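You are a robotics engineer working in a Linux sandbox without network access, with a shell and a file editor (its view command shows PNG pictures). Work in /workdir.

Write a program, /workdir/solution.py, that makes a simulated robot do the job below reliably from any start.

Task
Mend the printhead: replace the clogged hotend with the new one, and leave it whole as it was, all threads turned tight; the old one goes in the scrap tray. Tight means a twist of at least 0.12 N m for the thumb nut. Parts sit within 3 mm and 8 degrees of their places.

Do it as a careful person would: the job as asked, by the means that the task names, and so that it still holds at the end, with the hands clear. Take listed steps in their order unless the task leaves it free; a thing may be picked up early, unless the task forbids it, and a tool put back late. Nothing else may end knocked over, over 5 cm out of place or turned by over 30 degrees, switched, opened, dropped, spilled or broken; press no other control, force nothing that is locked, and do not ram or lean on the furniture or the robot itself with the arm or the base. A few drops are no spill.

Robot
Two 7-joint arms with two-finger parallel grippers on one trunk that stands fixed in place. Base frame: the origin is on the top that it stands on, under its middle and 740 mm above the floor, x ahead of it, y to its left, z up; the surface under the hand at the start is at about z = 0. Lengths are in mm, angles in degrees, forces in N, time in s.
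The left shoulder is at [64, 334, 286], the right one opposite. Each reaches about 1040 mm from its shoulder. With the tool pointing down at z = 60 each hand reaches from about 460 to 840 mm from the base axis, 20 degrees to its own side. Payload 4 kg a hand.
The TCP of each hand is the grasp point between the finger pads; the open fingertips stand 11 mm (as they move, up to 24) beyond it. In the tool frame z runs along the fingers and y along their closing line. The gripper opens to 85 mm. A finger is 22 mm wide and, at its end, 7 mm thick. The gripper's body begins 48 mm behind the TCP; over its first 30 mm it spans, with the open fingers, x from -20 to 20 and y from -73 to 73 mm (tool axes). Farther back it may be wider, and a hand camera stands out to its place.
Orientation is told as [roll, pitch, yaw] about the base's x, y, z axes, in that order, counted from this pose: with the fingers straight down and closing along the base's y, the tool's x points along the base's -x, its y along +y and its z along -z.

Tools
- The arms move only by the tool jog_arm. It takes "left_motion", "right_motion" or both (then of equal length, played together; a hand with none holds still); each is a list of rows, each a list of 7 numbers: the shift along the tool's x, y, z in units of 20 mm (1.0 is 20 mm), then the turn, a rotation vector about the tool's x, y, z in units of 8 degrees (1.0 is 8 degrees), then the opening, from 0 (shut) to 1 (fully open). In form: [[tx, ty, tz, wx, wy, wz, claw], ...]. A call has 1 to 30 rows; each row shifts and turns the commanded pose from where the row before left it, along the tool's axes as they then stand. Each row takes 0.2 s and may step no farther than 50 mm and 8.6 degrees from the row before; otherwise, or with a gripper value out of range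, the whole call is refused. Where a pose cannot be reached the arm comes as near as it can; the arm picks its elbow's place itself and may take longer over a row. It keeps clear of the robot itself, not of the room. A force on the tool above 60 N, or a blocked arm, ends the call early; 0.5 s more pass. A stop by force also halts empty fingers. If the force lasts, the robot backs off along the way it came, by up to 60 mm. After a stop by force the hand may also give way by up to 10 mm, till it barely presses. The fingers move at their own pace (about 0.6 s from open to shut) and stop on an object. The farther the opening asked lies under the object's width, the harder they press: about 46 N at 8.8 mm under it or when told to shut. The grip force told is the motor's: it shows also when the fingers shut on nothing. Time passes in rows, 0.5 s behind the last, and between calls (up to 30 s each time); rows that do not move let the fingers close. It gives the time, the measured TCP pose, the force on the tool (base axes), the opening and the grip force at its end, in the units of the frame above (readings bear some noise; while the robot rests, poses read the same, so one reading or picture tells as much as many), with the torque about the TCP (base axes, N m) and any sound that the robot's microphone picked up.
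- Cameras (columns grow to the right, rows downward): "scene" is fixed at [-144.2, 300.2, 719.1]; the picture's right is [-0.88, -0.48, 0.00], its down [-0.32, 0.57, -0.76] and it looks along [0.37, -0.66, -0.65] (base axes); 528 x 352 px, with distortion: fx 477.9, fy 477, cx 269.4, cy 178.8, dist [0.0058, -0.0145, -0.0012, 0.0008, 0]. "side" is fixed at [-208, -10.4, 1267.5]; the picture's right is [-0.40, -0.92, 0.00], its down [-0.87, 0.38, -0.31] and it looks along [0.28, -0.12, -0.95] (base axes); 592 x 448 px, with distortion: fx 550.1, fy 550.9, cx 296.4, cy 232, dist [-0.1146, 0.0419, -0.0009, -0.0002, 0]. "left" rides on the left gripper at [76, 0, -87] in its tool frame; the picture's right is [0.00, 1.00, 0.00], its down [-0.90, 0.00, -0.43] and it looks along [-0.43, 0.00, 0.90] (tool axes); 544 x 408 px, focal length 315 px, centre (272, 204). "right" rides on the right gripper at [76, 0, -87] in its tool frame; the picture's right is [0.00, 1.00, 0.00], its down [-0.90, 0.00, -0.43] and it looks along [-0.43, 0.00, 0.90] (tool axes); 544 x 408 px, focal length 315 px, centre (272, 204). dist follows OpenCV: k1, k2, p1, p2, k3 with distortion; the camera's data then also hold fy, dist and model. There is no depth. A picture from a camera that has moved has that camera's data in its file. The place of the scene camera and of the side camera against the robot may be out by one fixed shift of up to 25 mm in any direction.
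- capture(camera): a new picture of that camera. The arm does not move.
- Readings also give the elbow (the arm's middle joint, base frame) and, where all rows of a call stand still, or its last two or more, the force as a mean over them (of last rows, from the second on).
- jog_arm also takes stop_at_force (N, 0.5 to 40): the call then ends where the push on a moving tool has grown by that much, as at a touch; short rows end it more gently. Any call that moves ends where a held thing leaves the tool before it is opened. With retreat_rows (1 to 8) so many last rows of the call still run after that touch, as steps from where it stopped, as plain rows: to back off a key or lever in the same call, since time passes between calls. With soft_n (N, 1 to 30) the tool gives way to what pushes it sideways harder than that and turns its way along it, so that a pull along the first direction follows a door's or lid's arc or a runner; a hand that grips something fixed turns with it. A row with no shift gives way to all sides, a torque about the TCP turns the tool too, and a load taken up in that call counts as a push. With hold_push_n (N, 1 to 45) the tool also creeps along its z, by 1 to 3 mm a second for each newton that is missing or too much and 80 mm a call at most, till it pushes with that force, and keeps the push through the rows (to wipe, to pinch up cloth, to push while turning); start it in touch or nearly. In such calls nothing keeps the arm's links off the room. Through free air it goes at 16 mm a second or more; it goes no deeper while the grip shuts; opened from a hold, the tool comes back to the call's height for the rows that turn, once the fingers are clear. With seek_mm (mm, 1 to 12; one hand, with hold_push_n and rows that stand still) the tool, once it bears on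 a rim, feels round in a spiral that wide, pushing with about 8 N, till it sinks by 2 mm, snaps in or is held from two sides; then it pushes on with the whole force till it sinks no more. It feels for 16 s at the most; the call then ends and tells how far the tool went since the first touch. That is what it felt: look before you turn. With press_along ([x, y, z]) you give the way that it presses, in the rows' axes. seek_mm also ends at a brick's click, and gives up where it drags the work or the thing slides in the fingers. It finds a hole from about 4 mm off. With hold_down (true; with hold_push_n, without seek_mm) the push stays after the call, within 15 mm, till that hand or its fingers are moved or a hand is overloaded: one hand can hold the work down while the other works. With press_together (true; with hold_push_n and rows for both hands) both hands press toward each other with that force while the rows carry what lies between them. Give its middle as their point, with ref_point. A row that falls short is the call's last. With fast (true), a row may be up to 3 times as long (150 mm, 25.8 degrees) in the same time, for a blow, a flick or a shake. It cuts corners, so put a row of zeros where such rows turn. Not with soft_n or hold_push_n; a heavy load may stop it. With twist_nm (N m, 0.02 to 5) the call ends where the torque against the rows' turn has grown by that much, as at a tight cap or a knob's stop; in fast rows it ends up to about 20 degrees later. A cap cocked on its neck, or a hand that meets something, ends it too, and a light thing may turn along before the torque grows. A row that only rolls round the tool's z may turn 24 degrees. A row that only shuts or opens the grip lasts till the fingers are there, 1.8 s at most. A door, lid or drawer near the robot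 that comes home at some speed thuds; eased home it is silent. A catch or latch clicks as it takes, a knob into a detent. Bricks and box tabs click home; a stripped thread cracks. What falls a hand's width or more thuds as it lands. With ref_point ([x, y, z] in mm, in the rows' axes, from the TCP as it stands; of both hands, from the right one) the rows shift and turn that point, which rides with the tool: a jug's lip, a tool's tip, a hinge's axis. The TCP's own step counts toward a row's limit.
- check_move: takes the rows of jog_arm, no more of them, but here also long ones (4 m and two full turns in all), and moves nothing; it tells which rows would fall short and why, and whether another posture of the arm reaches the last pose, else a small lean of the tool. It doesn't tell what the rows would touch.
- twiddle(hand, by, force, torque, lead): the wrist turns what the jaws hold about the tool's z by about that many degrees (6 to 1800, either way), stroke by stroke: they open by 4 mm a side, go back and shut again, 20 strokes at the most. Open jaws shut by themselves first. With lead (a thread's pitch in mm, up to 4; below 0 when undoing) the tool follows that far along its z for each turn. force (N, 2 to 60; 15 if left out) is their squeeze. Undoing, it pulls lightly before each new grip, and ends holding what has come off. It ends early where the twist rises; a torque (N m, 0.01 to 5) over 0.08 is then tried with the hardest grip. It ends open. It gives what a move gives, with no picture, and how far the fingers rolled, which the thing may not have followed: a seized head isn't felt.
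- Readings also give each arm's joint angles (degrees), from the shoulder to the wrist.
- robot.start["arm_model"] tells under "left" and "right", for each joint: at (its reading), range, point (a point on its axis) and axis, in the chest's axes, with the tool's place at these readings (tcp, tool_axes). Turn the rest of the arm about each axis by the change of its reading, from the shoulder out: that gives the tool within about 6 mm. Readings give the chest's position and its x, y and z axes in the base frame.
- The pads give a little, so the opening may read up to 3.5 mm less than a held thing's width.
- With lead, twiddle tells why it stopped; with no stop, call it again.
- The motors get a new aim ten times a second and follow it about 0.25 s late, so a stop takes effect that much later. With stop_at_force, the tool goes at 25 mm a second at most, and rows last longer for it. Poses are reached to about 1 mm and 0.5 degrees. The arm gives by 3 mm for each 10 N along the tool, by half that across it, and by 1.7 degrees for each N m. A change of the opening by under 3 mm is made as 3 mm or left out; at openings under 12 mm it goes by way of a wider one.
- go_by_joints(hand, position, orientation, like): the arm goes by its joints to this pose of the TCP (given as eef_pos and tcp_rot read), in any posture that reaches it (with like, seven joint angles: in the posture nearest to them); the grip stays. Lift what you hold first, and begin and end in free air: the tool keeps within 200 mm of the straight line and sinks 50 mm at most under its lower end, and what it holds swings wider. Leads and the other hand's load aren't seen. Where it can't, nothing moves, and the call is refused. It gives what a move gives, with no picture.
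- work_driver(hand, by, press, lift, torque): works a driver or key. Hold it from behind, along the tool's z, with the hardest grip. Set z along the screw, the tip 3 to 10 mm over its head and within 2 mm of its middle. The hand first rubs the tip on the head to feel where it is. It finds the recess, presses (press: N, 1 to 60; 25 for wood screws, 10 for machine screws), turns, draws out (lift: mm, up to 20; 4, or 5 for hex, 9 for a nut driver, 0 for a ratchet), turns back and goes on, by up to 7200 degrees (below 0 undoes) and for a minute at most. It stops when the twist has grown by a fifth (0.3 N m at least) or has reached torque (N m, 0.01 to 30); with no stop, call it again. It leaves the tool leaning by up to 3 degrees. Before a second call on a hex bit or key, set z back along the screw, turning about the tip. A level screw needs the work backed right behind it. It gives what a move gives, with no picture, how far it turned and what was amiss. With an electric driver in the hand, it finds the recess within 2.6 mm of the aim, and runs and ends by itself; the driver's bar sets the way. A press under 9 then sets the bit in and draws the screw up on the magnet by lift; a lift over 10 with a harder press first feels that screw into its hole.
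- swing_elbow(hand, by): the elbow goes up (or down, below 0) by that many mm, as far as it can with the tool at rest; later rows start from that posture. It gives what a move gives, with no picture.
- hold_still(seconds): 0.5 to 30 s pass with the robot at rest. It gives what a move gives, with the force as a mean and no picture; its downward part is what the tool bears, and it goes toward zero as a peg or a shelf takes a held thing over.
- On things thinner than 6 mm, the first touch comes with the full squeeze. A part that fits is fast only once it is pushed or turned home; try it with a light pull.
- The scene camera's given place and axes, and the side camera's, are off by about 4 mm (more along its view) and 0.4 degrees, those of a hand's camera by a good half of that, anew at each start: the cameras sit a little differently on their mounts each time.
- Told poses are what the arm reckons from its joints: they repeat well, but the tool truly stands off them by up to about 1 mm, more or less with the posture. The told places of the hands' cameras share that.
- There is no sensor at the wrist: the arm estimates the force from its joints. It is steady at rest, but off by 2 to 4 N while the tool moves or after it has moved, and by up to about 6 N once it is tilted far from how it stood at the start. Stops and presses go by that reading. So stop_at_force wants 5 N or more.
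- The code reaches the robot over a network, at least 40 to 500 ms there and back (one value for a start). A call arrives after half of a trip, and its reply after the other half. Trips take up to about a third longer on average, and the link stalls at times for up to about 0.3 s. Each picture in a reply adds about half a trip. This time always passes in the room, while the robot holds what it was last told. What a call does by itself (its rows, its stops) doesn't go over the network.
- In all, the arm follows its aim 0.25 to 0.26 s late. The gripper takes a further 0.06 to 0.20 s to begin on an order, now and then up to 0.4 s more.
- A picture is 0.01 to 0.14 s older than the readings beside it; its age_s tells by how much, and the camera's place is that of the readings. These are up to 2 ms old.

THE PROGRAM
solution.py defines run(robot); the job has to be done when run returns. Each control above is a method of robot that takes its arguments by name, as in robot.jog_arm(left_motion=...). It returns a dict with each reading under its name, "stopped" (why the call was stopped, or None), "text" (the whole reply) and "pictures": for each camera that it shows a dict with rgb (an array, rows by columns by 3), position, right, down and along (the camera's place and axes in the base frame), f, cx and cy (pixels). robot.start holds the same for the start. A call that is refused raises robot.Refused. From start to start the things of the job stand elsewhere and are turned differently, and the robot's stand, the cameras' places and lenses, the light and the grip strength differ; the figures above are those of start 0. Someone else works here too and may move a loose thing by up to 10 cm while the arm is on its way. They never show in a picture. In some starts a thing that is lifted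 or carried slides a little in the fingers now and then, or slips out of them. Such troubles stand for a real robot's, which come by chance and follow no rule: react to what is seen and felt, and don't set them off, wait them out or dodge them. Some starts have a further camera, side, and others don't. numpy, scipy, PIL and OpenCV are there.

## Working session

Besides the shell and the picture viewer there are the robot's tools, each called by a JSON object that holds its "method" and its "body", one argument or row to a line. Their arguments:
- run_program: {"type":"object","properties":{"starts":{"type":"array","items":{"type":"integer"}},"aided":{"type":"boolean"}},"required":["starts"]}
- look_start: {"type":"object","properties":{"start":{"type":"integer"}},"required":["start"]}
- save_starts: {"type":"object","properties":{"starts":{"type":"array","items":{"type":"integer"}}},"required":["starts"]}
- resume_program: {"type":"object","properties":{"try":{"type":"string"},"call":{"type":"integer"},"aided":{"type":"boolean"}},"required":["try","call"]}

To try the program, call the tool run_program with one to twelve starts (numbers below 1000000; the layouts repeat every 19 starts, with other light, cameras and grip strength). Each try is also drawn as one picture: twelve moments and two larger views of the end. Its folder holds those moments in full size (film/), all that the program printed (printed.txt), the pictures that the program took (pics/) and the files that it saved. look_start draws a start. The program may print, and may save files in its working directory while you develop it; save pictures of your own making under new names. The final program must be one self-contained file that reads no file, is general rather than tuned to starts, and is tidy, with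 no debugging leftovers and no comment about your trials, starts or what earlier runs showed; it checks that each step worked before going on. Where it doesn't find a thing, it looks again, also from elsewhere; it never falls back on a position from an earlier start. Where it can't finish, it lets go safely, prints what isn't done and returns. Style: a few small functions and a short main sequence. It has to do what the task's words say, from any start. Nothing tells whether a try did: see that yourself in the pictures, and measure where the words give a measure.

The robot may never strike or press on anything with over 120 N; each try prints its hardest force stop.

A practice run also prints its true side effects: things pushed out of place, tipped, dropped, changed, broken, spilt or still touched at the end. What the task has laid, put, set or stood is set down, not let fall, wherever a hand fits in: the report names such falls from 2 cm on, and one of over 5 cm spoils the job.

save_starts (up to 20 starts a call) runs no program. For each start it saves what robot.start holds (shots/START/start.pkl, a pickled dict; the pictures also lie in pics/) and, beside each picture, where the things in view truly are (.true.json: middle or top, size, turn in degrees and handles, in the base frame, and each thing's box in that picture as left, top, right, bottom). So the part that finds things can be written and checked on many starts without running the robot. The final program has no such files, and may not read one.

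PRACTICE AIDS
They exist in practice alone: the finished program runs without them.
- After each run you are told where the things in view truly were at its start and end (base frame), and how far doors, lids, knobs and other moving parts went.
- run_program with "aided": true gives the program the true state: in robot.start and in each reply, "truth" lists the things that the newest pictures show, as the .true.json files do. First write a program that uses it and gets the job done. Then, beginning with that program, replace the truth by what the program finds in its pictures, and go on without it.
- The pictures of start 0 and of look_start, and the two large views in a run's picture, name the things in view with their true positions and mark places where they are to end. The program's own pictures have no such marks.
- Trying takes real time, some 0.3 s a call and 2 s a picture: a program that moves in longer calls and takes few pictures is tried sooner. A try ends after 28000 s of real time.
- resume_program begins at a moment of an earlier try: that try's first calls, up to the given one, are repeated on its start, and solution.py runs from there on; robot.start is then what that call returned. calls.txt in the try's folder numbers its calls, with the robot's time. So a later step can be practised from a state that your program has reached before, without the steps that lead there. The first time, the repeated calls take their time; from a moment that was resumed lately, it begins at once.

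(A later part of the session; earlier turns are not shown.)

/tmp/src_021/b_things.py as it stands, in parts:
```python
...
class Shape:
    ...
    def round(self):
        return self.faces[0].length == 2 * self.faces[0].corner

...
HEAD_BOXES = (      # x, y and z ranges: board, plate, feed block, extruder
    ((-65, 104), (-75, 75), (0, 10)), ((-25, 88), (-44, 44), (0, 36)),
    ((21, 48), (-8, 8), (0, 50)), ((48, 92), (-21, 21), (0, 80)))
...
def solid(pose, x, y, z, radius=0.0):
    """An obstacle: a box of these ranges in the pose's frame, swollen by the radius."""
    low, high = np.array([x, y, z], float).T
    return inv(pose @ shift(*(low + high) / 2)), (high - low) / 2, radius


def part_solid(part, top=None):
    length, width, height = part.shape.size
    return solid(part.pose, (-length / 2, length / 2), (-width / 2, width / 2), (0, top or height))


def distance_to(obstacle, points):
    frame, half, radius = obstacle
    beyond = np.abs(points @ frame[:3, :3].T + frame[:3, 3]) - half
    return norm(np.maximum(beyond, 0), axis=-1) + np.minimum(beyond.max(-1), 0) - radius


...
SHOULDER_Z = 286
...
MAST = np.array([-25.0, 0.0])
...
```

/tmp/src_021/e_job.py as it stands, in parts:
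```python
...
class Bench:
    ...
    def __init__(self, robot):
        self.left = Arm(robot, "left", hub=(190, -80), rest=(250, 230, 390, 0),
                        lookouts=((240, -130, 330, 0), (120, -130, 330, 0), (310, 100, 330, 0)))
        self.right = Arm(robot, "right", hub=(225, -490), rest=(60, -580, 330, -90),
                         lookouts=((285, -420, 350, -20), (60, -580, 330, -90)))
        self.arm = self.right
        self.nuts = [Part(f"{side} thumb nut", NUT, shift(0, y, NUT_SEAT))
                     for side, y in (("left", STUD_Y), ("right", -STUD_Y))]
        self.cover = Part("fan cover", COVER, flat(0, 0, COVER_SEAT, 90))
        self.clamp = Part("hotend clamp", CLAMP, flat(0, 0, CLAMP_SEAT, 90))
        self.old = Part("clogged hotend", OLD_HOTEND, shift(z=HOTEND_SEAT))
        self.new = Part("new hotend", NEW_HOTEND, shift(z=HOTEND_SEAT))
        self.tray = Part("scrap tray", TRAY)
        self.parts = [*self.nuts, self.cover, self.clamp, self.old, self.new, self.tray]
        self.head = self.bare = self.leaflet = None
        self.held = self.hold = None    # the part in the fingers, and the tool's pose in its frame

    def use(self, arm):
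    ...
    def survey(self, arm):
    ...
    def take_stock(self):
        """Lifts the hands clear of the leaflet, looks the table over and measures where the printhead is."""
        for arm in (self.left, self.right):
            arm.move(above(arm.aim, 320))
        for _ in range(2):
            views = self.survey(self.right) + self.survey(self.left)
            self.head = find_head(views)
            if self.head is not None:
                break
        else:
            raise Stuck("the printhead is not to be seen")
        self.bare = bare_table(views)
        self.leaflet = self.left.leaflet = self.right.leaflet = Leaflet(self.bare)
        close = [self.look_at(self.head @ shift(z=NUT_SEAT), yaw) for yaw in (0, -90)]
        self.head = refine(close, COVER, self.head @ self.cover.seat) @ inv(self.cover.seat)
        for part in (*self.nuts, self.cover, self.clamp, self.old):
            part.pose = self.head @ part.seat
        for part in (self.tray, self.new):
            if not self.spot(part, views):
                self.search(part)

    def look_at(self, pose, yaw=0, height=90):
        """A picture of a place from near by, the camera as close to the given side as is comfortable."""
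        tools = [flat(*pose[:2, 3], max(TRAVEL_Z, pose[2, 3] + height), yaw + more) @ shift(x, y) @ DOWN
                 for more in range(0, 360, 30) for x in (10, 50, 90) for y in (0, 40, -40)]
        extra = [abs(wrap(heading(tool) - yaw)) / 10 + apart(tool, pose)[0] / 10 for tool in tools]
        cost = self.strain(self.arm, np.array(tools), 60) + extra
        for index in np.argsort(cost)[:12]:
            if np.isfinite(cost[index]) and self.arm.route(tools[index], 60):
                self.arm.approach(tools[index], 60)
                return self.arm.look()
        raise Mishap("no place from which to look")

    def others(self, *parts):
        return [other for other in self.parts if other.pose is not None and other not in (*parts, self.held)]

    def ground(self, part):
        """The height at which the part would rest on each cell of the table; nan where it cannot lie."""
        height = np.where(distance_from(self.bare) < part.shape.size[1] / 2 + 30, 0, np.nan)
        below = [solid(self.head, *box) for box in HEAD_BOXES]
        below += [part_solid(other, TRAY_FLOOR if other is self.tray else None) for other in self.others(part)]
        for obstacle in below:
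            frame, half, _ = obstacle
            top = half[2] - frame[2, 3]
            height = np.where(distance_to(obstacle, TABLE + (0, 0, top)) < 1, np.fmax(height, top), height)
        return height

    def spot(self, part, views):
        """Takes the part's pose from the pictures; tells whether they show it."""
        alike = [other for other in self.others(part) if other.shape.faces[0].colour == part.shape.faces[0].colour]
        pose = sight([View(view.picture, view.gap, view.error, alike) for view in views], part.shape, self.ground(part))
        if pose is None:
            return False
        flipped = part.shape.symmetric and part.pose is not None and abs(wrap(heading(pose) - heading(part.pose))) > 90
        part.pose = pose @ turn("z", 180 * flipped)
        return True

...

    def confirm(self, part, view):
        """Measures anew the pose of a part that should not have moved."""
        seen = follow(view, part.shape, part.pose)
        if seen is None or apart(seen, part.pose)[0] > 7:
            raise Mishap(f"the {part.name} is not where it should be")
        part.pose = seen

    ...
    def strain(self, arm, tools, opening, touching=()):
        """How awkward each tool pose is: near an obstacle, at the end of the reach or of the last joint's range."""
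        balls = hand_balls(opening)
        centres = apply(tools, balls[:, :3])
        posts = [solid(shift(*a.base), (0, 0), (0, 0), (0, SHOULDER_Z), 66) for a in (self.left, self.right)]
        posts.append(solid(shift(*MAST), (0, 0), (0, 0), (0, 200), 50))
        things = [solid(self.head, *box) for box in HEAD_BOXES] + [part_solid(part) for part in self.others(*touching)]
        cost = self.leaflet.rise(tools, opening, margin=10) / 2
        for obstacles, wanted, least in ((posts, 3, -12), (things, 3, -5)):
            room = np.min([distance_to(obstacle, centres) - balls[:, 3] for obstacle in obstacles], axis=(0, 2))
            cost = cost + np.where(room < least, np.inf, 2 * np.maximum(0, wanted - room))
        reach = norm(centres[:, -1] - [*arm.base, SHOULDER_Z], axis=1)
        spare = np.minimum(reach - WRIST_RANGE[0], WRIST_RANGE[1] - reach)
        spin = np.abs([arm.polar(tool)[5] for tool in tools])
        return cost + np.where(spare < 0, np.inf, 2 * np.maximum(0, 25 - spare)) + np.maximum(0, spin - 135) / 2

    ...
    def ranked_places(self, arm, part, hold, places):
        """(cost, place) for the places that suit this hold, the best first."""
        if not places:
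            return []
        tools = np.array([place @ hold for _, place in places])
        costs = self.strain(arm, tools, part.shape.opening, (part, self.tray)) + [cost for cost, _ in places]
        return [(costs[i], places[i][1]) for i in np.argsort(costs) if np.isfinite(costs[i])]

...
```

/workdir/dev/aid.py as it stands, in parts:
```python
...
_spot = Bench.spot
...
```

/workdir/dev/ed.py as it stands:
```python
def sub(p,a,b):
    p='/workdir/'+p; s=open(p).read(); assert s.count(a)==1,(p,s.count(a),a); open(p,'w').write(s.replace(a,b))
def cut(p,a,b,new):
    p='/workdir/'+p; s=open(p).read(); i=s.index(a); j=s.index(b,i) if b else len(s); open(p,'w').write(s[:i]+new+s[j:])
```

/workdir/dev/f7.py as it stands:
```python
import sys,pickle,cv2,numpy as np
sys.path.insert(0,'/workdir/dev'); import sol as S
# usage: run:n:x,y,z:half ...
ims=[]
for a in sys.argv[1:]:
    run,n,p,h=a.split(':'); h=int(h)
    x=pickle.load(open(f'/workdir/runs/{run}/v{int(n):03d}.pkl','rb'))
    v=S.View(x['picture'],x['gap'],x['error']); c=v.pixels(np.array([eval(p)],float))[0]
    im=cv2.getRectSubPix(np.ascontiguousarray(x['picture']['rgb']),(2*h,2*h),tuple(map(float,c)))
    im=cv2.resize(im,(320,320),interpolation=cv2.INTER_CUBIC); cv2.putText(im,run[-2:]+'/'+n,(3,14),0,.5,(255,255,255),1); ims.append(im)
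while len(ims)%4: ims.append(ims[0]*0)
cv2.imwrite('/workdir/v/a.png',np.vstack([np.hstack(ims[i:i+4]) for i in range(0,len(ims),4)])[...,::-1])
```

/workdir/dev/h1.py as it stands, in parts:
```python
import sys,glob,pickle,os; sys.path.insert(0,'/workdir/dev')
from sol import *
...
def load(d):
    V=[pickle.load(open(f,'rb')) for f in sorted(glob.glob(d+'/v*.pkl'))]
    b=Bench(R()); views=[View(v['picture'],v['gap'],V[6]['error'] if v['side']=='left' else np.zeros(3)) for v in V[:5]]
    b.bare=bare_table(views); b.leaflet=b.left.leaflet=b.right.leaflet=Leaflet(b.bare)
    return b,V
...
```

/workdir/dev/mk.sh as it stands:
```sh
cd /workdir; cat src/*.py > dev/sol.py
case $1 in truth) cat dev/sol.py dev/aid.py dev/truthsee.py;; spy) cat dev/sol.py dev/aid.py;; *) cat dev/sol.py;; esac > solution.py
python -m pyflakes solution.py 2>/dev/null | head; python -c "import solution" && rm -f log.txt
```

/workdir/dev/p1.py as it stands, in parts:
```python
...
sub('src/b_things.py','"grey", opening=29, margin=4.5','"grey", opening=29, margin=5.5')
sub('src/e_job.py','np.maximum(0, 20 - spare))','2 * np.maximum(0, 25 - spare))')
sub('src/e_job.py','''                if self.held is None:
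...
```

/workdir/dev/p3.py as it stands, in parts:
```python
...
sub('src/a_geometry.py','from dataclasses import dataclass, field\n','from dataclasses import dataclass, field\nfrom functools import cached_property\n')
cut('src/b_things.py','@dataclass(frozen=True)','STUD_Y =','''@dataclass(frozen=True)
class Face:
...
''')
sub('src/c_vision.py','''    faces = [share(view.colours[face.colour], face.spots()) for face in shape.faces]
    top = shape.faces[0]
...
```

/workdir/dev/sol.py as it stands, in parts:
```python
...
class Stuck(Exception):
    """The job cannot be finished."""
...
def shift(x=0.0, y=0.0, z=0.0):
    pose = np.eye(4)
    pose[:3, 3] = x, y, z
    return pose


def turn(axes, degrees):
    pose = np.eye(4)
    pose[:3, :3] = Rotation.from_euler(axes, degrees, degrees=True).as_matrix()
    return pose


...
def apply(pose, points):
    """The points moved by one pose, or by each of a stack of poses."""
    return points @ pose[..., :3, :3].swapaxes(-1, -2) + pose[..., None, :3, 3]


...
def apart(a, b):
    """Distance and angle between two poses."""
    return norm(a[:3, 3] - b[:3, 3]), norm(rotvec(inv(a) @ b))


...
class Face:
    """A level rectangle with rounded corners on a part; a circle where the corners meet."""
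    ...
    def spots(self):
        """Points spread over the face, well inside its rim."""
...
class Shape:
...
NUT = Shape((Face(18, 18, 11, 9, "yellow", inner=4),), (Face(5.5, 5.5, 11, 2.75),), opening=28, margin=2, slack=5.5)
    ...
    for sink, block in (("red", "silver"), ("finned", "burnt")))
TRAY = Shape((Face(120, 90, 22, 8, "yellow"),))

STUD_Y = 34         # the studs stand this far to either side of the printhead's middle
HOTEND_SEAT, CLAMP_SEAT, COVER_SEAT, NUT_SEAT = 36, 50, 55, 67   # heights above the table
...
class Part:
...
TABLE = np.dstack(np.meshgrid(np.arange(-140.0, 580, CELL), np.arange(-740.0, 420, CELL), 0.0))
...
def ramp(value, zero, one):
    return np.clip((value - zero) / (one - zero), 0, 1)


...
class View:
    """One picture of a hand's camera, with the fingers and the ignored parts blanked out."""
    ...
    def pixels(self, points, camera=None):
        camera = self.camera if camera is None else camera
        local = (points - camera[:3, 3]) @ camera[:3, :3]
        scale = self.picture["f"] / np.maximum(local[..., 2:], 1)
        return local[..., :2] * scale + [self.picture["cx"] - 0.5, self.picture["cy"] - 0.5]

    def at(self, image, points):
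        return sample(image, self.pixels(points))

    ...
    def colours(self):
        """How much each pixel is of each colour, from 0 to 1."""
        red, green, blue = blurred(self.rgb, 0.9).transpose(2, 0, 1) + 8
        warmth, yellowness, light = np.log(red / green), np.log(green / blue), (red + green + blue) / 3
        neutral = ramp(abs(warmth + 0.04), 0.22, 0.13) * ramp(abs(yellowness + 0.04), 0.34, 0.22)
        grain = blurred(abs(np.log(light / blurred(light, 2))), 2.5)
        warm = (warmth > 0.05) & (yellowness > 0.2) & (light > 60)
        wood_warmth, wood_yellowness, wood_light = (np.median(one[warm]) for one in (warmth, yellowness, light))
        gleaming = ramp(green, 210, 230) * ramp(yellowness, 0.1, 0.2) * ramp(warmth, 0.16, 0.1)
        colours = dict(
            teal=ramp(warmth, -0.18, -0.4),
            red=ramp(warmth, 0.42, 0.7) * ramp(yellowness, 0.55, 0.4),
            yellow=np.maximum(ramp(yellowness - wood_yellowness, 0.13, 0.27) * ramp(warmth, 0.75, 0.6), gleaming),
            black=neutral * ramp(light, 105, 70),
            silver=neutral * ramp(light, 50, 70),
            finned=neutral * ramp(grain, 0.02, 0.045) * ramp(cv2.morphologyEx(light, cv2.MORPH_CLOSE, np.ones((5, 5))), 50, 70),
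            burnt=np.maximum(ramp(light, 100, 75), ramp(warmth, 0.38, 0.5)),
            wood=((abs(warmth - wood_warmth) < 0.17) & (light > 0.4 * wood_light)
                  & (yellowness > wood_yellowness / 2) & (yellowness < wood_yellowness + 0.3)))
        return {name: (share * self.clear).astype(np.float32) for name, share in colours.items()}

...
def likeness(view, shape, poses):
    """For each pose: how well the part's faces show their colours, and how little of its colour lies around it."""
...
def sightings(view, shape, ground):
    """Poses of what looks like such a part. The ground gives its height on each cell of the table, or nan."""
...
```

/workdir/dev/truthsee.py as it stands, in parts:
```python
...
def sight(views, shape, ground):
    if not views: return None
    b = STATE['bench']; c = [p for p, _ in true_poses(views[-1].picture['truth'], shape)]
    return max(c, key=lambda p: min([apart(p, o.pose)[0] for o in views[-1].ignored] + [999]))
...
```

View /workdir/v/a.png

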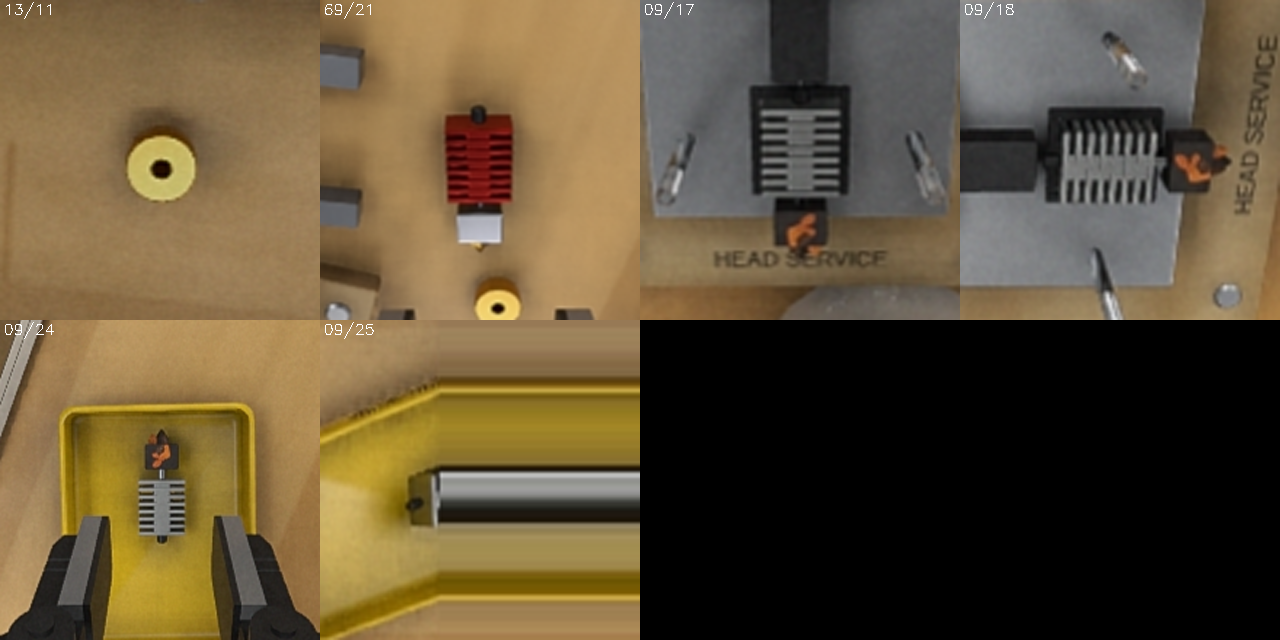

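```bash
cd /workdir && cat > /tmp/e.py <<'EOF'
import sys; sys.path.insert(0,'/workdir/dev')
from ed import *
# the tray as four walls, the robot's posts kept once
sub('src/b_things.py', '''def distance_to(obstacle''', '''def walls(tray):
    x, y, z = np.array(tray.shape.size) / (2, 2, 1)
    return [solid(tray.pose @ turn("z", yaw), (far - 4, far), (-half, half), (0, z))
            for yaw, far, half in ((0, x, y), (90, y, x), (180, x, y), (270, y, x))]


def distance_to(obstacle''')
sub('src/e_job.py', '''        self.arm = self.right
        self.nuts''', '''        self.arm = self.right
        self.posts = [solid(shift(*place), (0, 0), (0, 0), (0, height), radius) for place, height, radius in
                      ((self.left.base, SHOULDER_Z, 66), (self.right.base, SHOULDER_Z, 66), (MAST, 200, 50))]
        self.nuts''')
sub('src/e_job.py', '''        posts = [solid(shift(*a.base), (0, 0), (0, 0), (0, SHOULDER_Z), 66) for a in (self.left, self.right)]
        posts.append(solid(shift(*MAST), (0, 0), (0, 0), (0, 200), 50))
        things = [solid(self.head, *box) for box in HEAD_BOXES] + [part_solid(part) for part in self.others(*touching)]
''', '''        things = [solid(self.head, *box) for box in HEAD_BOXES]
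        for part in self.others(*touching):
            things += walls(part) if part is self.tray else [part_solid(part)]
''')
sub('src/e_job.py', '((posts, 3, -12), (things, 3, -5))', '((self.posts, 3, -12), (things, 3, -5))')
sub('src/e_job.py', 'part.shape.opening, (part, self.tray))', 'part.shape.opening, (part,))')
sub('src/e_job.py', 'for x in (10, 50, 90) for y', 'for x in (10, 50, 90, 150) for y')
sub('src/e_job.py', '''np.fmax(height, top), height)
        return height
''', '''np.fmax(height, top), height)
        return np.where(np.min([distance_to(post, TABLE) for post in self.posts], axis=0) < 0, np.nan, height)
''')
cut('src/e_job.py', '    def spot(', '    def confirm(', '''    def spot(self, part, views, ground):
        """Takes the part's pose from the pictures; tells whether they show it."""
        alike = [other for other in self.others(part) if other.shape.faces[0].colour == part.shape.faces[0].colour]
        pose = sight([View(view.picture, view.gap, view.error, alike) for view in views], part.shape, ground)
        if pose is None:
            return False
        if part.shape.symmetric:
            likely = pose if part.pose is None else part.pose
        else:   # a hotend fits its pocket one way round only
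            likely = self.head @ part.seat if apart(pose, self.head @ part.seat)[0] < 6 else pose
        part.pose = pose @ turn("z", 180 * (apart(pose, likely)[1] > 90))
        return True

    def close_views(self, part):
        """Two pictures of where the part is thought to be, by either arm."""
        for arm in (self.arm, self.left if self.arm is self.right else self.right):
            with suppress(Mishap):
                self.use(arm)
                return [self.look_at(shift(*part.pose[:2, 3]), yaw, height=190) for yaw in (0, -90)]
        return []

    def search(self, part):
        """Looks for a part around where it was, then from the lookouts. What they show is checked from near by."""
        views, ground = [], self.ground(part)
        if part.pose is not None and self.spot(part, self.close_views(part), ground):
            return
        for arm in (self.left, self.right):
            views += self.survey(arm)
            while self.spot(part, views, ground):
                if self.spot(part, self.close_views(part), ground):
                    return
                ground[norm(TABLE[..., :2] - part.pose[:2, 3], axis=-1) < 40] = np.nan
        raise Stuck(f"the {part.name} is not to be seen")

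''')
sub('src/e_job.py', 'if not self.spot(part, views):\n                self.search', 'if not self.spot(part, views, self.ground(part)):\n                self.search')
sub('dev/aid.py', 'def spot(self, part, views):\n    r = _spot(self, part, views)', 'def spot(self, part, views, ground):\n    r = _spot(self, part, views, ground)')
EOF
python /tmp/e.py; grep -n "def \|spot" dev/truthsee.py; sh dev/mk.sh; nproc
cat > dev/h2.py <<'EOF'
# false and true scores of the search in single close views
import sys,glob,pickle; sys.path.insert(0,'/workdir/dev')
from h1 import *
from multiprocessing import Pool
NAME={'left thumb nut':'thumb nut','right thumb nut':'thumb nut','fan cover':'fan cover','hotend clamp':'hotend clamp','new hotend':'new hotend','clogged hotend':'clogged hotend'}
def one(d):
    b,V=load(d); out=[]
    for i,v in enumerate(V):
        if v['head'] is None or any(p is None for p in v['poses'].values()) or (i%2 and v['tcp'][2,3]<150) or v['held']: continue
        b.head=v['head']
        for p in b.parts: p.pose=v['poses'][p.name]
        for part in (b.nuts[0],b.cover,b.clamp,b.old,b.new):
            alike=[o for o in b.others(part) if o.shape.faces[0].colour==part.shape.faces[0].colour]
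            view=View(v['picture'],v['gap'],v['error'],alike)
            T=[t['centre'] for t in v['picture']['truth'] if t['name']==NAME[part.name]]+[part.pose[:3,3]]
            for pose in sightings(view,part.shape,b.ground(part)):
                e=min(norm(np.array(c[:2])-pose[:2,3]) for c in T)
                out.append((part.name,e>30,float(likeness(view,part.shape,pose)),d.split('/')[-1],i+1,pose[:3,3].round().tolist()))
    return out
if __name__=='__main__':
    D=[d for d in sorted(glob.glob('/workdir/runs/021_*')+glob.glob('/workdir/runs/016_*'))]
    with Pool() as p: R=sum(p.map(one,D),[])
    pickle.dump(R,open('/tmp/h2.pkl','wb'))
    for n in sorted({r[0] for r in R}):
        t=[r[2] for r in R if r[0]==n and not r[1]]; f=sorted([r for r in R if r[0]==n and r[1] and r[2]>.5],key=lambda r:-r[2])
        print(n,'true',len(t),np.percentile(t,[5,25,50]).round(2).tolist(),'false',len(f),[(round(r[2],2),r[3][-7:],r[4],r[5]) for r in f[:7]])
EOF
time OMP_NUM_THREADS=1 python dev/h2.py
```

```text
2:def near_truth(truth, shape, pose, within=1e9):
8:def sight(views, shape, ground):
12:def follow(view, shape, pose): return near_truth(view.picture['truth'], shape, pose, 14)
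13:def find_head(views): return flat(*sight(views, COVER, 0)[:2, 3], 0, 0)
14:def refine(views, shape, pose): return pose
15:def camera_error(views): return np.zeros(3)
16:def bare_table(views): return pickle.load(open('/workdir/v/bare_%d.pkl' % STATE['lay'], 'rb'))
2
clogged hotend true 101 [0.38, 0.63, 0.76] false 514 [(1.0, 'start64', 33, [175.0, -299.0, 67.0]), (1.0, 'start64', 31, [175.0, -299.0, 67.0]), (0.99, 'tart112', 43, [174.0, -301.0, 67.0]), (0.98, 'start64', 37, [178.0, -299.0, 67.0]), (0.98, 'tart113', 35, [174.0, -104.0, 67.0]), (0.97, 'start68', 31, [121.0, -52.0, 67.0]), (0.97, 'start68', 29, [123.0, -52.0, 67.0])]
fan cover true 229 [0.38, 0.74, 0.83] false 78 [(0.79, 'start74', 37, [120.0, -313.0, 10.0]), (0.73, 'start62', 27, [142.0, -143.0, 10.0]), (0.72, 'tart112', 25, [125.0, -22.0, 0.0]), (0.71, 'start74', 21, [123.0, -23.0, 0.0]), (0.71, 'start74', 29, [123.0, -22.0, 0.0]), (0.71, 'start69', 11, [109.0, -292.0, 10.0]), (0.69, 'start74', 9, [123.0, -289.0, 10.0])]
hotend clamp true 155 [0.32, 0.47, 0.68] false 329 [(0.93, 'tart113', 9, [39.0, -58.0, 0.0]), (0.92, 'start58', 9, [71.0, -31.0, 10.0]), (0.92, 'start60', 19, [221.0, -103.0, 36.0]), (0.9, 'tart113', 9, [38.0, -66.0, 0.0]), (0.89, 'tart105', 27, [-68.0, 30.0, 0.0]), (0.88, 'tart100', 9, [35.0, -53.0, 0.0]), (0.88, 'start71', 29, [-70.0, -9.0, 0.0])]
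left thumb nut true 222 [0.79, 0.95, 0.99] false 152 [(0.96, 'start58', 31, [-121.0, 0.0, 0.0]), (0.96, 'start58', 29, [-121.0, 0.0, 0.0]), (0.94, 'start71', 46, [-95.0, -229.0, 0.0]), (0.92, 'start59', 20, [-77.0, -302.0, 0.0]), (0.91, 'start71', 33, [138.0, -321.0, 10.0]), (0.9, 'start59', 23, [-62.0, -109.0, 0.0]), (0.9, 'start71', 40, [-90.0, -228.0, 0.0])]
new hotend true 76 [0.56, 0.92, 0.99] false 0 []
real	4m8.004s
user	7m28.262s
sys	0m18.806s
```

```bash
cd /workdir && cat > dev/h3.py <<'EOF'
# candidates in pairs of close views
import sys,glob,pickle; sys.path.insert(0,'/workdir/dev')
from h1 import *
from h2 import NAME
from multiprocessing import Pool
def pairs(V):
    return [i for i in range(5,len(V)-1) if all(abs(V[j]['tcp'][2,3]-190)<6 for j in (i,i+1)) and V[i]['head'] is not None and all(p is not None for p in V[i]['poses'].values())]
def one(d):
    b,V=load(d); out=[]
    for i in pairs(V)[:4]:
        v=V[i]; b.head=v['head']
        for p in b.parts: p.pose=v['poses'][p.name]
        for part in (*b.nuts,b.cover,b.clamp,b.old,b.new):
            if part in (b.old,b.clamp) and b.cover.pose[2,3]>20: continue
            if part is b.old and b.clamp.pose[2,3]>20 and b.clamp.pose[2,3]<55: continue
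            alike=[o for o in b.others(part) if o.shape.faces[0].colour==part.shape.faces[0].colour]
            views=[View(w['picture'],w['gap'],w['error'],alike) for w in V[i:i+2]]
            T=[t['centre'] for w in V[i:i+2] for t in w['picture']['truth'] if t['name']==NAME[part.name]]
            for view in views:
              for pose in sightings(view,part.shape,b.ground(part)):
                e=min([norm(np.array(c[:2])-pose[:2,3]) for c in T]+[999])
                s=[float(likeness(w,part.shape,pose)) for w in views]
                vis=[float(w.at(w.clear,apply(pose,part.shape.faces[0].spots())).mean()) for w in views]
                out.append((NAME[part.name],e,s,vis,d.split('/')[-1],i+1,pose,part.name))
    return out
if __name__=='__main__':
    D=[d for d in sorted(glob.glob('/workdir/runs/02*')+glob.glob('/workdir/runs/01[3-9]_*')) if len(glob.glob(d+'/v*.pkl'))>8]
    with Pool() as p: R=sum(p.map(one,D,1),[])
    pickle.dump(R,open('/tmp/h3.pkl','wb'))
EOF
time OMP_NUM_THREADS=1 python dev/h3.py; cat > dev/h4.py <<'EOF'
import pickle,numpy as np,collections
R=pickle.load(open('/tmp/h3.pkl','rb'))
G=collections.defaultdict(list)
for r in R: G[r[7],r[4],r[5]].append(r)
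sq=lambda r:sum(max(s,0)**2 for s in r[2])
for n in sorted({r[0] for r in R}):
    tr=[];fa=[];lost=[]
    for k,g in G.items():
        if g[0][0]!=n: continue
        t=[r for r in g if r[1]<16]; f=[r for r in g if r[1]>30 and max(r[2])>.5]
        if t: tr.append(max(t,key=sq))
        if f: fa.append(max(f,key=sq))
        if t and f and sq(fa[-1])>sq(tr[-1]): lost.append((tr[-1],fa[-1]))
    sh=lambda r:'%s:%d %s s%s v%s'%(r[4].replace('_start','_'),r[5],r[6][:3,3].round().astype(int).tolist(),np.round(r[2],2).tolist(),np.round(r[3],1).tolist())
    print('==',n,'true',len(tr),'false',len(fa),'lost',len(lost))
    print(' worst true:',*[sh(r) for r in sorted([r for r in tr if min(r[3])>.6],key=lambda r:min(r[2]))[:4]],sep='\n   ')
    print(' best false:',*[sh(r) for r in sorted(fa,key=lambda r:-sq(r))[:6]],sep='\n   ')
EOF
python dev/h4.py
```

```text
== clogged hotend true 7 false 14 lost 0
 worst true:
   021_102:15 [166, -303, 36] s[0.59, 0.53] v[1.0, 1.0]
   021_112:17 [169, -300, 36] s[0.71, 0.72] v[1.0, 1.0]
   021_109:17 [169, -300, 36] s[0.73, 0.75] v[1.0, 1.0]
   016_59:20 [229, -336, 4] s[0.8, 0.86] v[1.0, 1.0]
 best false:
   021_112:27 [138, -79, 12] s[0.74, 0.81] v[1.0, 0.6]
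   021_69:27 [140, -99, 12] s[0.58, 0.78] v[0.8, 1.0]
   016_59:20 [226, -101, 50] s[0.65, 0.7] v[0.9, 1.0]
   021_69:23 [141, -100, 12] s[0.59, 0.75] v[0.7, 1.0]
   021_91:20 [42, -5, 0] s[0.51, 0.73] v[1.0, 1.0]
   015_72:28 [35, -7, 0] s[0.5, 0.71] v[1.0, 0.9]
== fan cover true 48 false 31 lost 0
 worst true:
   016_69:13 [120, -185, 0] s[0.41, 0.23] v[1.0, 1.0]
   021_113:32 [170, -101, 55] s[0.83, 0.74] v[1.0, 1.0]
   018_69:25 [170, -300, 55] s[0.74, 0.84] v[0.7, 1.0]
   018_69:22 [170, -299, 55] s[0.76, 0.82] v[1.0, 1.0]
 best false:
   018_69:16 [170, -299, 55] s[0.76, 0.82] v[1.0, 1.0]
   018_58:24 [121, -49, 55] s[0.77, 0.64] v[1.0, 0.5]
   019_71:13 [171, -297, 55] s[0.79, 0.0] v[0.6, 0.0]
   019_91:10 [112, 2, 10] s[0.29, 0.67] v[0.8, 0.5]
   020_51:19 [147, -69, 10] s[0.66, 0.26] v[0.7, 0.6]
   019_91:19 [112, 2, 10] s[0.28, 0.64] v[0.8, 0.4]
== hotend clamp true 11 false 14 lost 0
 worst true:
   021_102:15 [171, -300, 50] s[0.75, 0.76] v[1.0, 1.0]
   021_69:23 [230, -73, 0] s[0.88, 0.79] v[0.8, 0.8]
   021_69:27 [230, -73, 0] s[0.89, 0.79] v[0.8, 0.7]
   016_74:27 [295, -61, 0] s[0.81, 0.86] v[1.0, 1.0]
 best false:
   016_59:20 [228, -111, 36] s[0.7, 0.84] v[0.7, 0.6]
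   021_112:27 [327, -38, 0] s[0.66, 0.66] v[0.5, 0.4]
   016_74:27 [-74, 39, 0] s[0.66, 0.6] v[0.5, 0.7]
   015_72:18 [98, -88, 10] s[0.81, 0.0] v[0.7, 0.0]
   021_112:29 [219, -304, 36] s[-0.01, 0.79] v[0.0, 0.7]
   021_91:20 [-7, 35, 0] s[0.58, 0.53] v[0.6, 0.8]
== new hotend true 24 false 1 lost 0
 worst true:
   016_59:20 [151, -299, 0] s[0.9, 0.84] v[1.0, 1.0]
   016_74:27 [245, -86, 0] s[0.86, 0.97] v[1.0, 1.0]
   016_71:20 [37, -550, 0] s[0.92, 0.89] v[1.0, 1.0]
   021_91:20 [41, -221, 0] s[0.9, 1.0] v[1.0, 1.0]
 best false:
   018_58:24 [86, -176, 0] s[0.98, 0.0] v[0.7, 0.0]
== thumb nut true 134 false 76 lost 7
 worst true:
   018_71:21 [170, -265, 67] s[0.28, 0.78] v[1.0, 1.0]
   019_69:18 [169, -266, 67] s[0.42, 0.85] v[1.0, 1.0]
   018_69:12 [169, -267, 67] s[0.45, 0.85] v[1.0, 1.0]
   018_69:22 [169, -266, 67] s[0.45, 0.84] v[1.0, 1.0]
 best false:
   018_69:16 [318, -269, 0] s[0.99, 0.99] v[1.0, 1.0]
   018_58:24 [135, 78, 0] s[1.0, 0.97] v[1.0, 1.0]
   019_71:13 [128, -135, 0] s[0.99, 0.98] v[1.0, 1.0]
   019_58:13 [222, 130, 0] s[0.91, 1.0] v[1.0, 1.0]
   020_60:13 [286, 165, 0] s[0.91, 0.99] v[1.0, 1.0]
   018_58:24 [120, -16, 67] s[0.74, 0.98] v[1.0, 1.0]
real	1m13.314s
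user	2m15.727s
sys	0m5.312s
```

```bash
cd /workdir && python dev/f7.py 021_start112:27:138,-79,26:70 016_start59:20:226,-101,64:70 021_start91:21:42,-5,14:70 021_start102:15:166,-303,50:70 016_start59:21:228,-111,41:110 021_start112:27:327,-38,5:110 016_start74:27:-74,39,5:110 021_start91:20:-7,35,5:110; python - <<'EOF'
import pickle,numpy as np,collections
R=pickle.load(open('/tmp/h3.pkl','rb'))
seen=set()
for r in sorted([r for r in R if r[0]=='thumb nut' and r[1]>30 and min(r[2])>.35],key=lambda r:-min(r[2])):
    k=(r[4],r[5],tuple((r[6][:2,3]/10).round()))
    if k in seen or r[1]>900: continue
    seen.add(k); print(r[4],r[5],r[6][:3,3].round(),np.round(r[2],2),round(r[1]))
    if len(seen)>14: break
EOF
```

```text
016_start59 20 [ -78. -203.    0.] [0.59 0.79] 318
016_start59 20 [ -86. -170.    0.] [0.54 0.65] 317
019_start71 10 [-130.  -71.    0.] [0.53 0.57] 271
018_start58 20 [-144.  168.    0.] [0.79 0.52] 280
018_start91 12 [-135.  154.    0.] [0.5  0.69] 287
019_start71 19 [-128.  -36.    0.] [0.52 0.48] 282
019_start71 10 [-129.  -35.    0.] [0.68 0.48] 280
018_start58 14 [-140.  169.    0.] [0.72 0.47] 291
017_start58 15 [-144.  156.    0.] [0.62 0.47] 288
018_start91 12 [-138.  176.    0.] [0.44 0.67] 296
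019_start58 10 [-42. 230.   0.] [0.6  0.44] 286
019_start71 19 [-131.  -53.    0.] [0.61 0.44] 279
016_start71 39 [ -90. -228.    0.] [0.41 0.9 ] 262
019_start58 10 [-15. 214.   0.] [0.63 0.41] 255
016_start59 20 [ -87. -177.    0.] [0.41 0.56] 322
```

View /workdir/v/a.png

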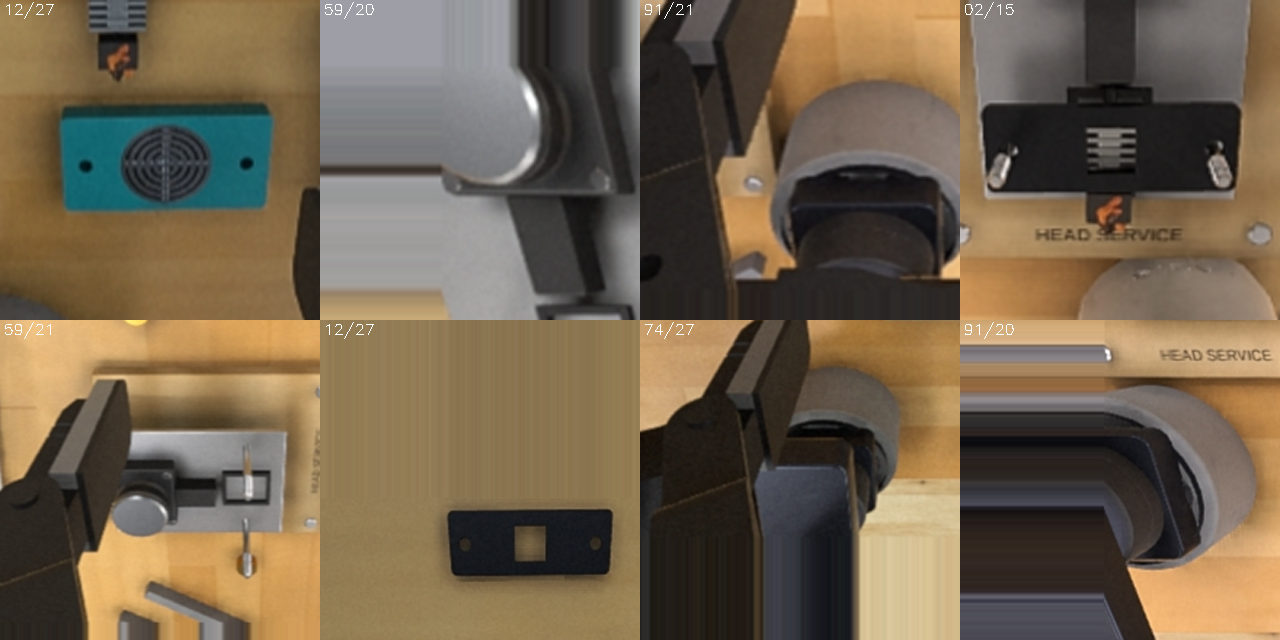

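```bash
cd /workdir && cat > /tmp/e.py <<'EOF'
import sys; sys.path.insert(0,'/workdir/dev')
from ed import *
sub('src/b_things.py', '''TRAY = Shape((Face(120, 90, 22, 8, "yellow"),))
''', '''TRAY = Shape((Face(120, 90, 22, 8, "yellow"),))
EXTRUDER = Shape((Face(66, 40, 44, 3, x=58),))   # with its feed block, from the hotend's seat
''')
sub('src/e_job.py', '''        self.posts = [solid(shift(*place), (0, 0), (0, 0), (0, height), radius) for place, height, radius in
                      ((self.left.base, SHOULDER_Z, 66), (self.right.base, SHOULDER_Z, 66), (MAST, 200, 50))]
''', '')
sub('src/e_job.py', '''        things = [solid(self.head, *box) for box in HEAD_BOXES]
''', '''        posts = [solid(shift(*a.base), (0, 0), (0, 0), (0, SHOULDER_Z), 66) for a in (self.left, self.right)]
        posts.append(solid(shift(*MAST), (0, 0), (0, 0), (0, 200), 50))
        things = [solid(self.head, *box) for box in HEAD_BOXES]
''')
sub('src/e_job.py', '((self.posts, 3, -12)', '((posts, 3, -12)')
sub('src/e_job.py', '''        return np.where(np.min([distance_to(post, TABLE) for post in self.posts], axis=0) < 0, np.nan, height)
''', '''        behind_robot = (TABLE[..., 0] < MAST[0] - 25) | (norm(TABLE[..., :2] - MAST, axis=-1) < 95)
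        return np.where(behind_robot, np.nan, height)

    def look_alikes(self, part):
        """What could be taken for the part: things of its colour, the extruder and, for its fins, the fan's grille."""
        alike = [other for other in self.others(part) if other.shape.faces[0].colour == part.shape.faces[0].colour]
        return alike + [Part("extruder", EXTRUDER, pose=self.head @ self.old.seat)] + [self.cover] * (part is self.old)
''')
sub('src/e_job.py', '''        alike = [other for other in self.others(part) if other.shape.faces[0].colour == part.shape.faces[0].colour]
        pose = sight(''', '''        alike = self.look_alikes(part)
        pose = sight(''')
sub('src/c_vision.py', '''        gleaming = ramp(green, 210, 230) * ramp(yellowness, 0.1, 0.2) * ramp(warmth, 0.16, 0.1)
''', '''        gleaming = np.maximum(ramp(green, 210, 230) * ramp(yellowness, 0.1, 0.2) * ramp(warmth, 0.16, 0.1),
                              ramp(yellowness, 0.3, 0.42) * ramp(warmth - wood_warmth, -0.1, -0.16) * ramp(light, 90, 120))
''')
sub('dev/h3.py', "alike=[o for o in b.others(part) if o.shape.faces[0].colour==part.shape.faces[0].colour]", "alike=b.look_alikes(part)")
sub('dev/h3.py', "if t['name']==NAME[part.name]]", "if t['name']==NAME[part.name]]+[o.pose[:3,3] for o in b.parts if o.shape is part.shape and o is not part]")
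sub('dev/h3.py', "            for view in views:", "            if not any(t['name']==NAME[part.name] for w in V[i:i+2] for t in w['picture']['truth']): T.append(part.pose[:3,3])\n            for view in views:")
EOF
python /tmp/e.py; sh dev/mk.sh; OMP_NUM_THREADS=1 python dev/h3.py; python dev/h4.py; python - <<'EOF'
import sys; sys.path.insert(0,'/workdir/dev')
from sol import *; import pickle
v=pickle.load(open('/workdir/runs/021_start113/v011.pkl','rb')); print(likeness(View(v['picture'],v['gap'],v['error']),NUT,shift(321,-101,0)))
EOF
```

```text
== clogged hotend true 6 false 12 lost 0
 worst true:
   021_112:17 [169, -300, 36] s[0.8, 0.77] v[1.0, 1.0]
   021_109:17 [169, -300, 36] s[0.84, 0.78] v[1.0, 1.0]
   016_59:20 [229, -336, 4] s[0.8, 0.86] v[1.0, 1.0]
   021_112:27 [201, -63, 0] s[0.93, 0.9] v[1.0, 1.0]
 best false:
   021_109:17 [254, -137, 0] s[0.55, 0.68] v[1.0, 1.0]
   021_112:29 [165, -316, 36] s[0.41, 0.76] v[0.7, 0.9]
   021_112:27 [120, -209, 0] s[0.7, 0.45] v[0.9, 1.0]
   021_69:27 [280, -167, 0] s[0.59, 0.57] v[1.0, 1.0]
   015_72:28 [-3, -225, 0] s[0.6, 0.55] v[1.0, 1.0]
   021_69:23 [189, -212, 0] s[0.59, 0.54] v[1.0, 1.0]
== fan cover true 51 false 22 lost 0
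 worst true:
   016_69:13 [120, -185, 0] s[0.41, 0.23] v[1.0, 1.0]
   021_113:32 [170, -101, 55] s[0.79, 0.71] v[0.8, 0.9]
   018_69:16 [170, -299, 55] s[0.71, 0.8] v[0.8, 0.9]
   018_69:22 [170, -299, 55] s[0.71, 0.8] v[0.8, 0.9]
 best false:
   021_113:32 [124, -134, 10] s[0.47, 0.6] v[0.7, 0.6]
   021_113:12 [124, -134, 10] s[0.43, 0.6] v[0.7, 0.6]
   018_69:12 [134, -338, 10] s[0.63, 0.28] v[0.7, 1.0]
   018_69:22 [134, -336, 10] s[0.61, 0.3] v[0.7, 1.0]
   019_69:18 [134, -336, 10] s[0.62, 0.28] v[0.7, 1.0]
   018_69:16 [134, -337, 10] s[0.61, 0.28] v[0.7, 1.0]
== hotend clamp true 9 false 8 lost 0
 worst true:
   021_69:23 [230, -73, 0] s[0.88, 0.79] v[0.8, 0.8]
   021_69:27 [230, -73, 0] s[0.89, 0.79] v[0.8, 0.7]
   016_74:27 [295, -61, 0] s[0.81, 0.86] v[1.0, 1.0]
   021_102:15 [171, -300, 50] s[0.88, 0.85] v[1.0, 1.0]
 best false:
   021_112:27 [327, -38, 0] s[0.66, 0.66] v[0.5, 0.4]
   016_74:27 [322, -36, 0] s[0.66, 0.36] v[0.5, 1.0]
   021_69:23 [203, -47, 0] s[0.62, 0.37] v[0.4, 0.2]
   021_91:20 [38, 40, 0] s[0.39, 0.57] v[0.4, 0.8]
   021_112:28 [327, -38, 0] s[0.66, 0.0] v[0.4, 0.0]
   021_112:17 [191, -301, 36] s[0.36, 0.54] v[0.4, 0.5]
== new hotend true 25 false 0 lost 0
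 worst true:
   016_59:20 [151, -299, 0] s[0.9, 0.84] v[1.0, 1.0]
   016_74:27 [245, -86, 0] s[0.86, 0.97] v[1.0, 1.0]
   016_71:20 [37, -550, 0] s[0.92, 0.89] v[1.0, 1.0]
   021_91:20 [41, -221, 0] s[0.9, 1.0] v[1.0, 1.0]
 best false:
== thumb nut true 143 false 52 lost 5
 worst true:
   018_71:21 [170, -265, 67] s[0.28, 0.79] v[1.0, 1.0]
   019_69:18 [169, -266, 67] s[0.43, 0.85] v[1.0, 1.0]
   018_69:22 [169, -266, 67] s[0.45, 0.84] v[1.0, 1.0]
   018_69:12 [169, -267, 67] s[0.46, 0.85] v[1.0, 1.0]
 best false:
   018_91:22 [86, -38, 10] s[0.95, 0.0] v[1.0, 1.0]
   018_91:12 [87, -38, 10] s[0.92, 0.0] v[1.0, 1.0]
   016_71:33 [138, -321, 10] s[0.91, 0.0] v[1.0, 0.0]
   017_58:15 [94, -39, 10] s[0.9, 0.0] v[1.0, 1.0]
   021_113:32 [119, -28, 10] s[0.0, 0.88] v[1.0, 1.0]
   015_61:30 [91, -279, 10] s[0.87, 0.0] v[1.0, 0.0]
0.6292296
```

```bash
cd /workdir && python - <<'EOF'
import sys; sys.path.insert(0,'/workdir/dev')
from sol import *; import pickle
ims=[]
for run,n,p in (('018_start71',21,(170,-266,67)),('019_start69',18,(170,-266,67)),('018_start91',22,(120,-16,67)),('021_start113',33,(170,-66,72)),('021_start109',17,(254,-137,0)),('021_start69',27,(280,-167,0))):
    x=pickle.load(open(f'/workdir/runs/{run}/v{n:03d}.pkl','rb')); v=View(x['picture'],x['gap'],x['error'])
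    c=v.pixels(np.array([p],float)+(0,0,6))[0]; col='yellow' if p[2] else 'finned'
    a=cv2.getRectSubPix(np.ascontiguousarray(x['picture']['rgb']),(90,90),tuple(map(float,c))); b=cv2.getRectSubPix(v.colours[col],(90,90),tuple(map(float,c)))
    print(run,likeness(v,NUT,shift(*p)), a[42:48,52].tolist()[2])
    ims.append(cv2.resize(np.vstack([a,np.dstack([b*255]*3).astype(np.uint8)]),(216,432),interpolation=cv2.INTER_CUBIC))
cv2.imwrite('/workdir/v/a.png',np.hstack(ims)[...,::-1])
EOF
```

```text
018_start71 0.36836419 [86, 75, 32]
019_start69 0.45500246 [113, 94, 40]
018_start91 0.95174456 [255, 238, 140]
021_start113 0.7071174 [205, 194, 125]
021_start109 0.0 [87, 90, 92]
021_start69 0.0 [64, 41, 24]
```

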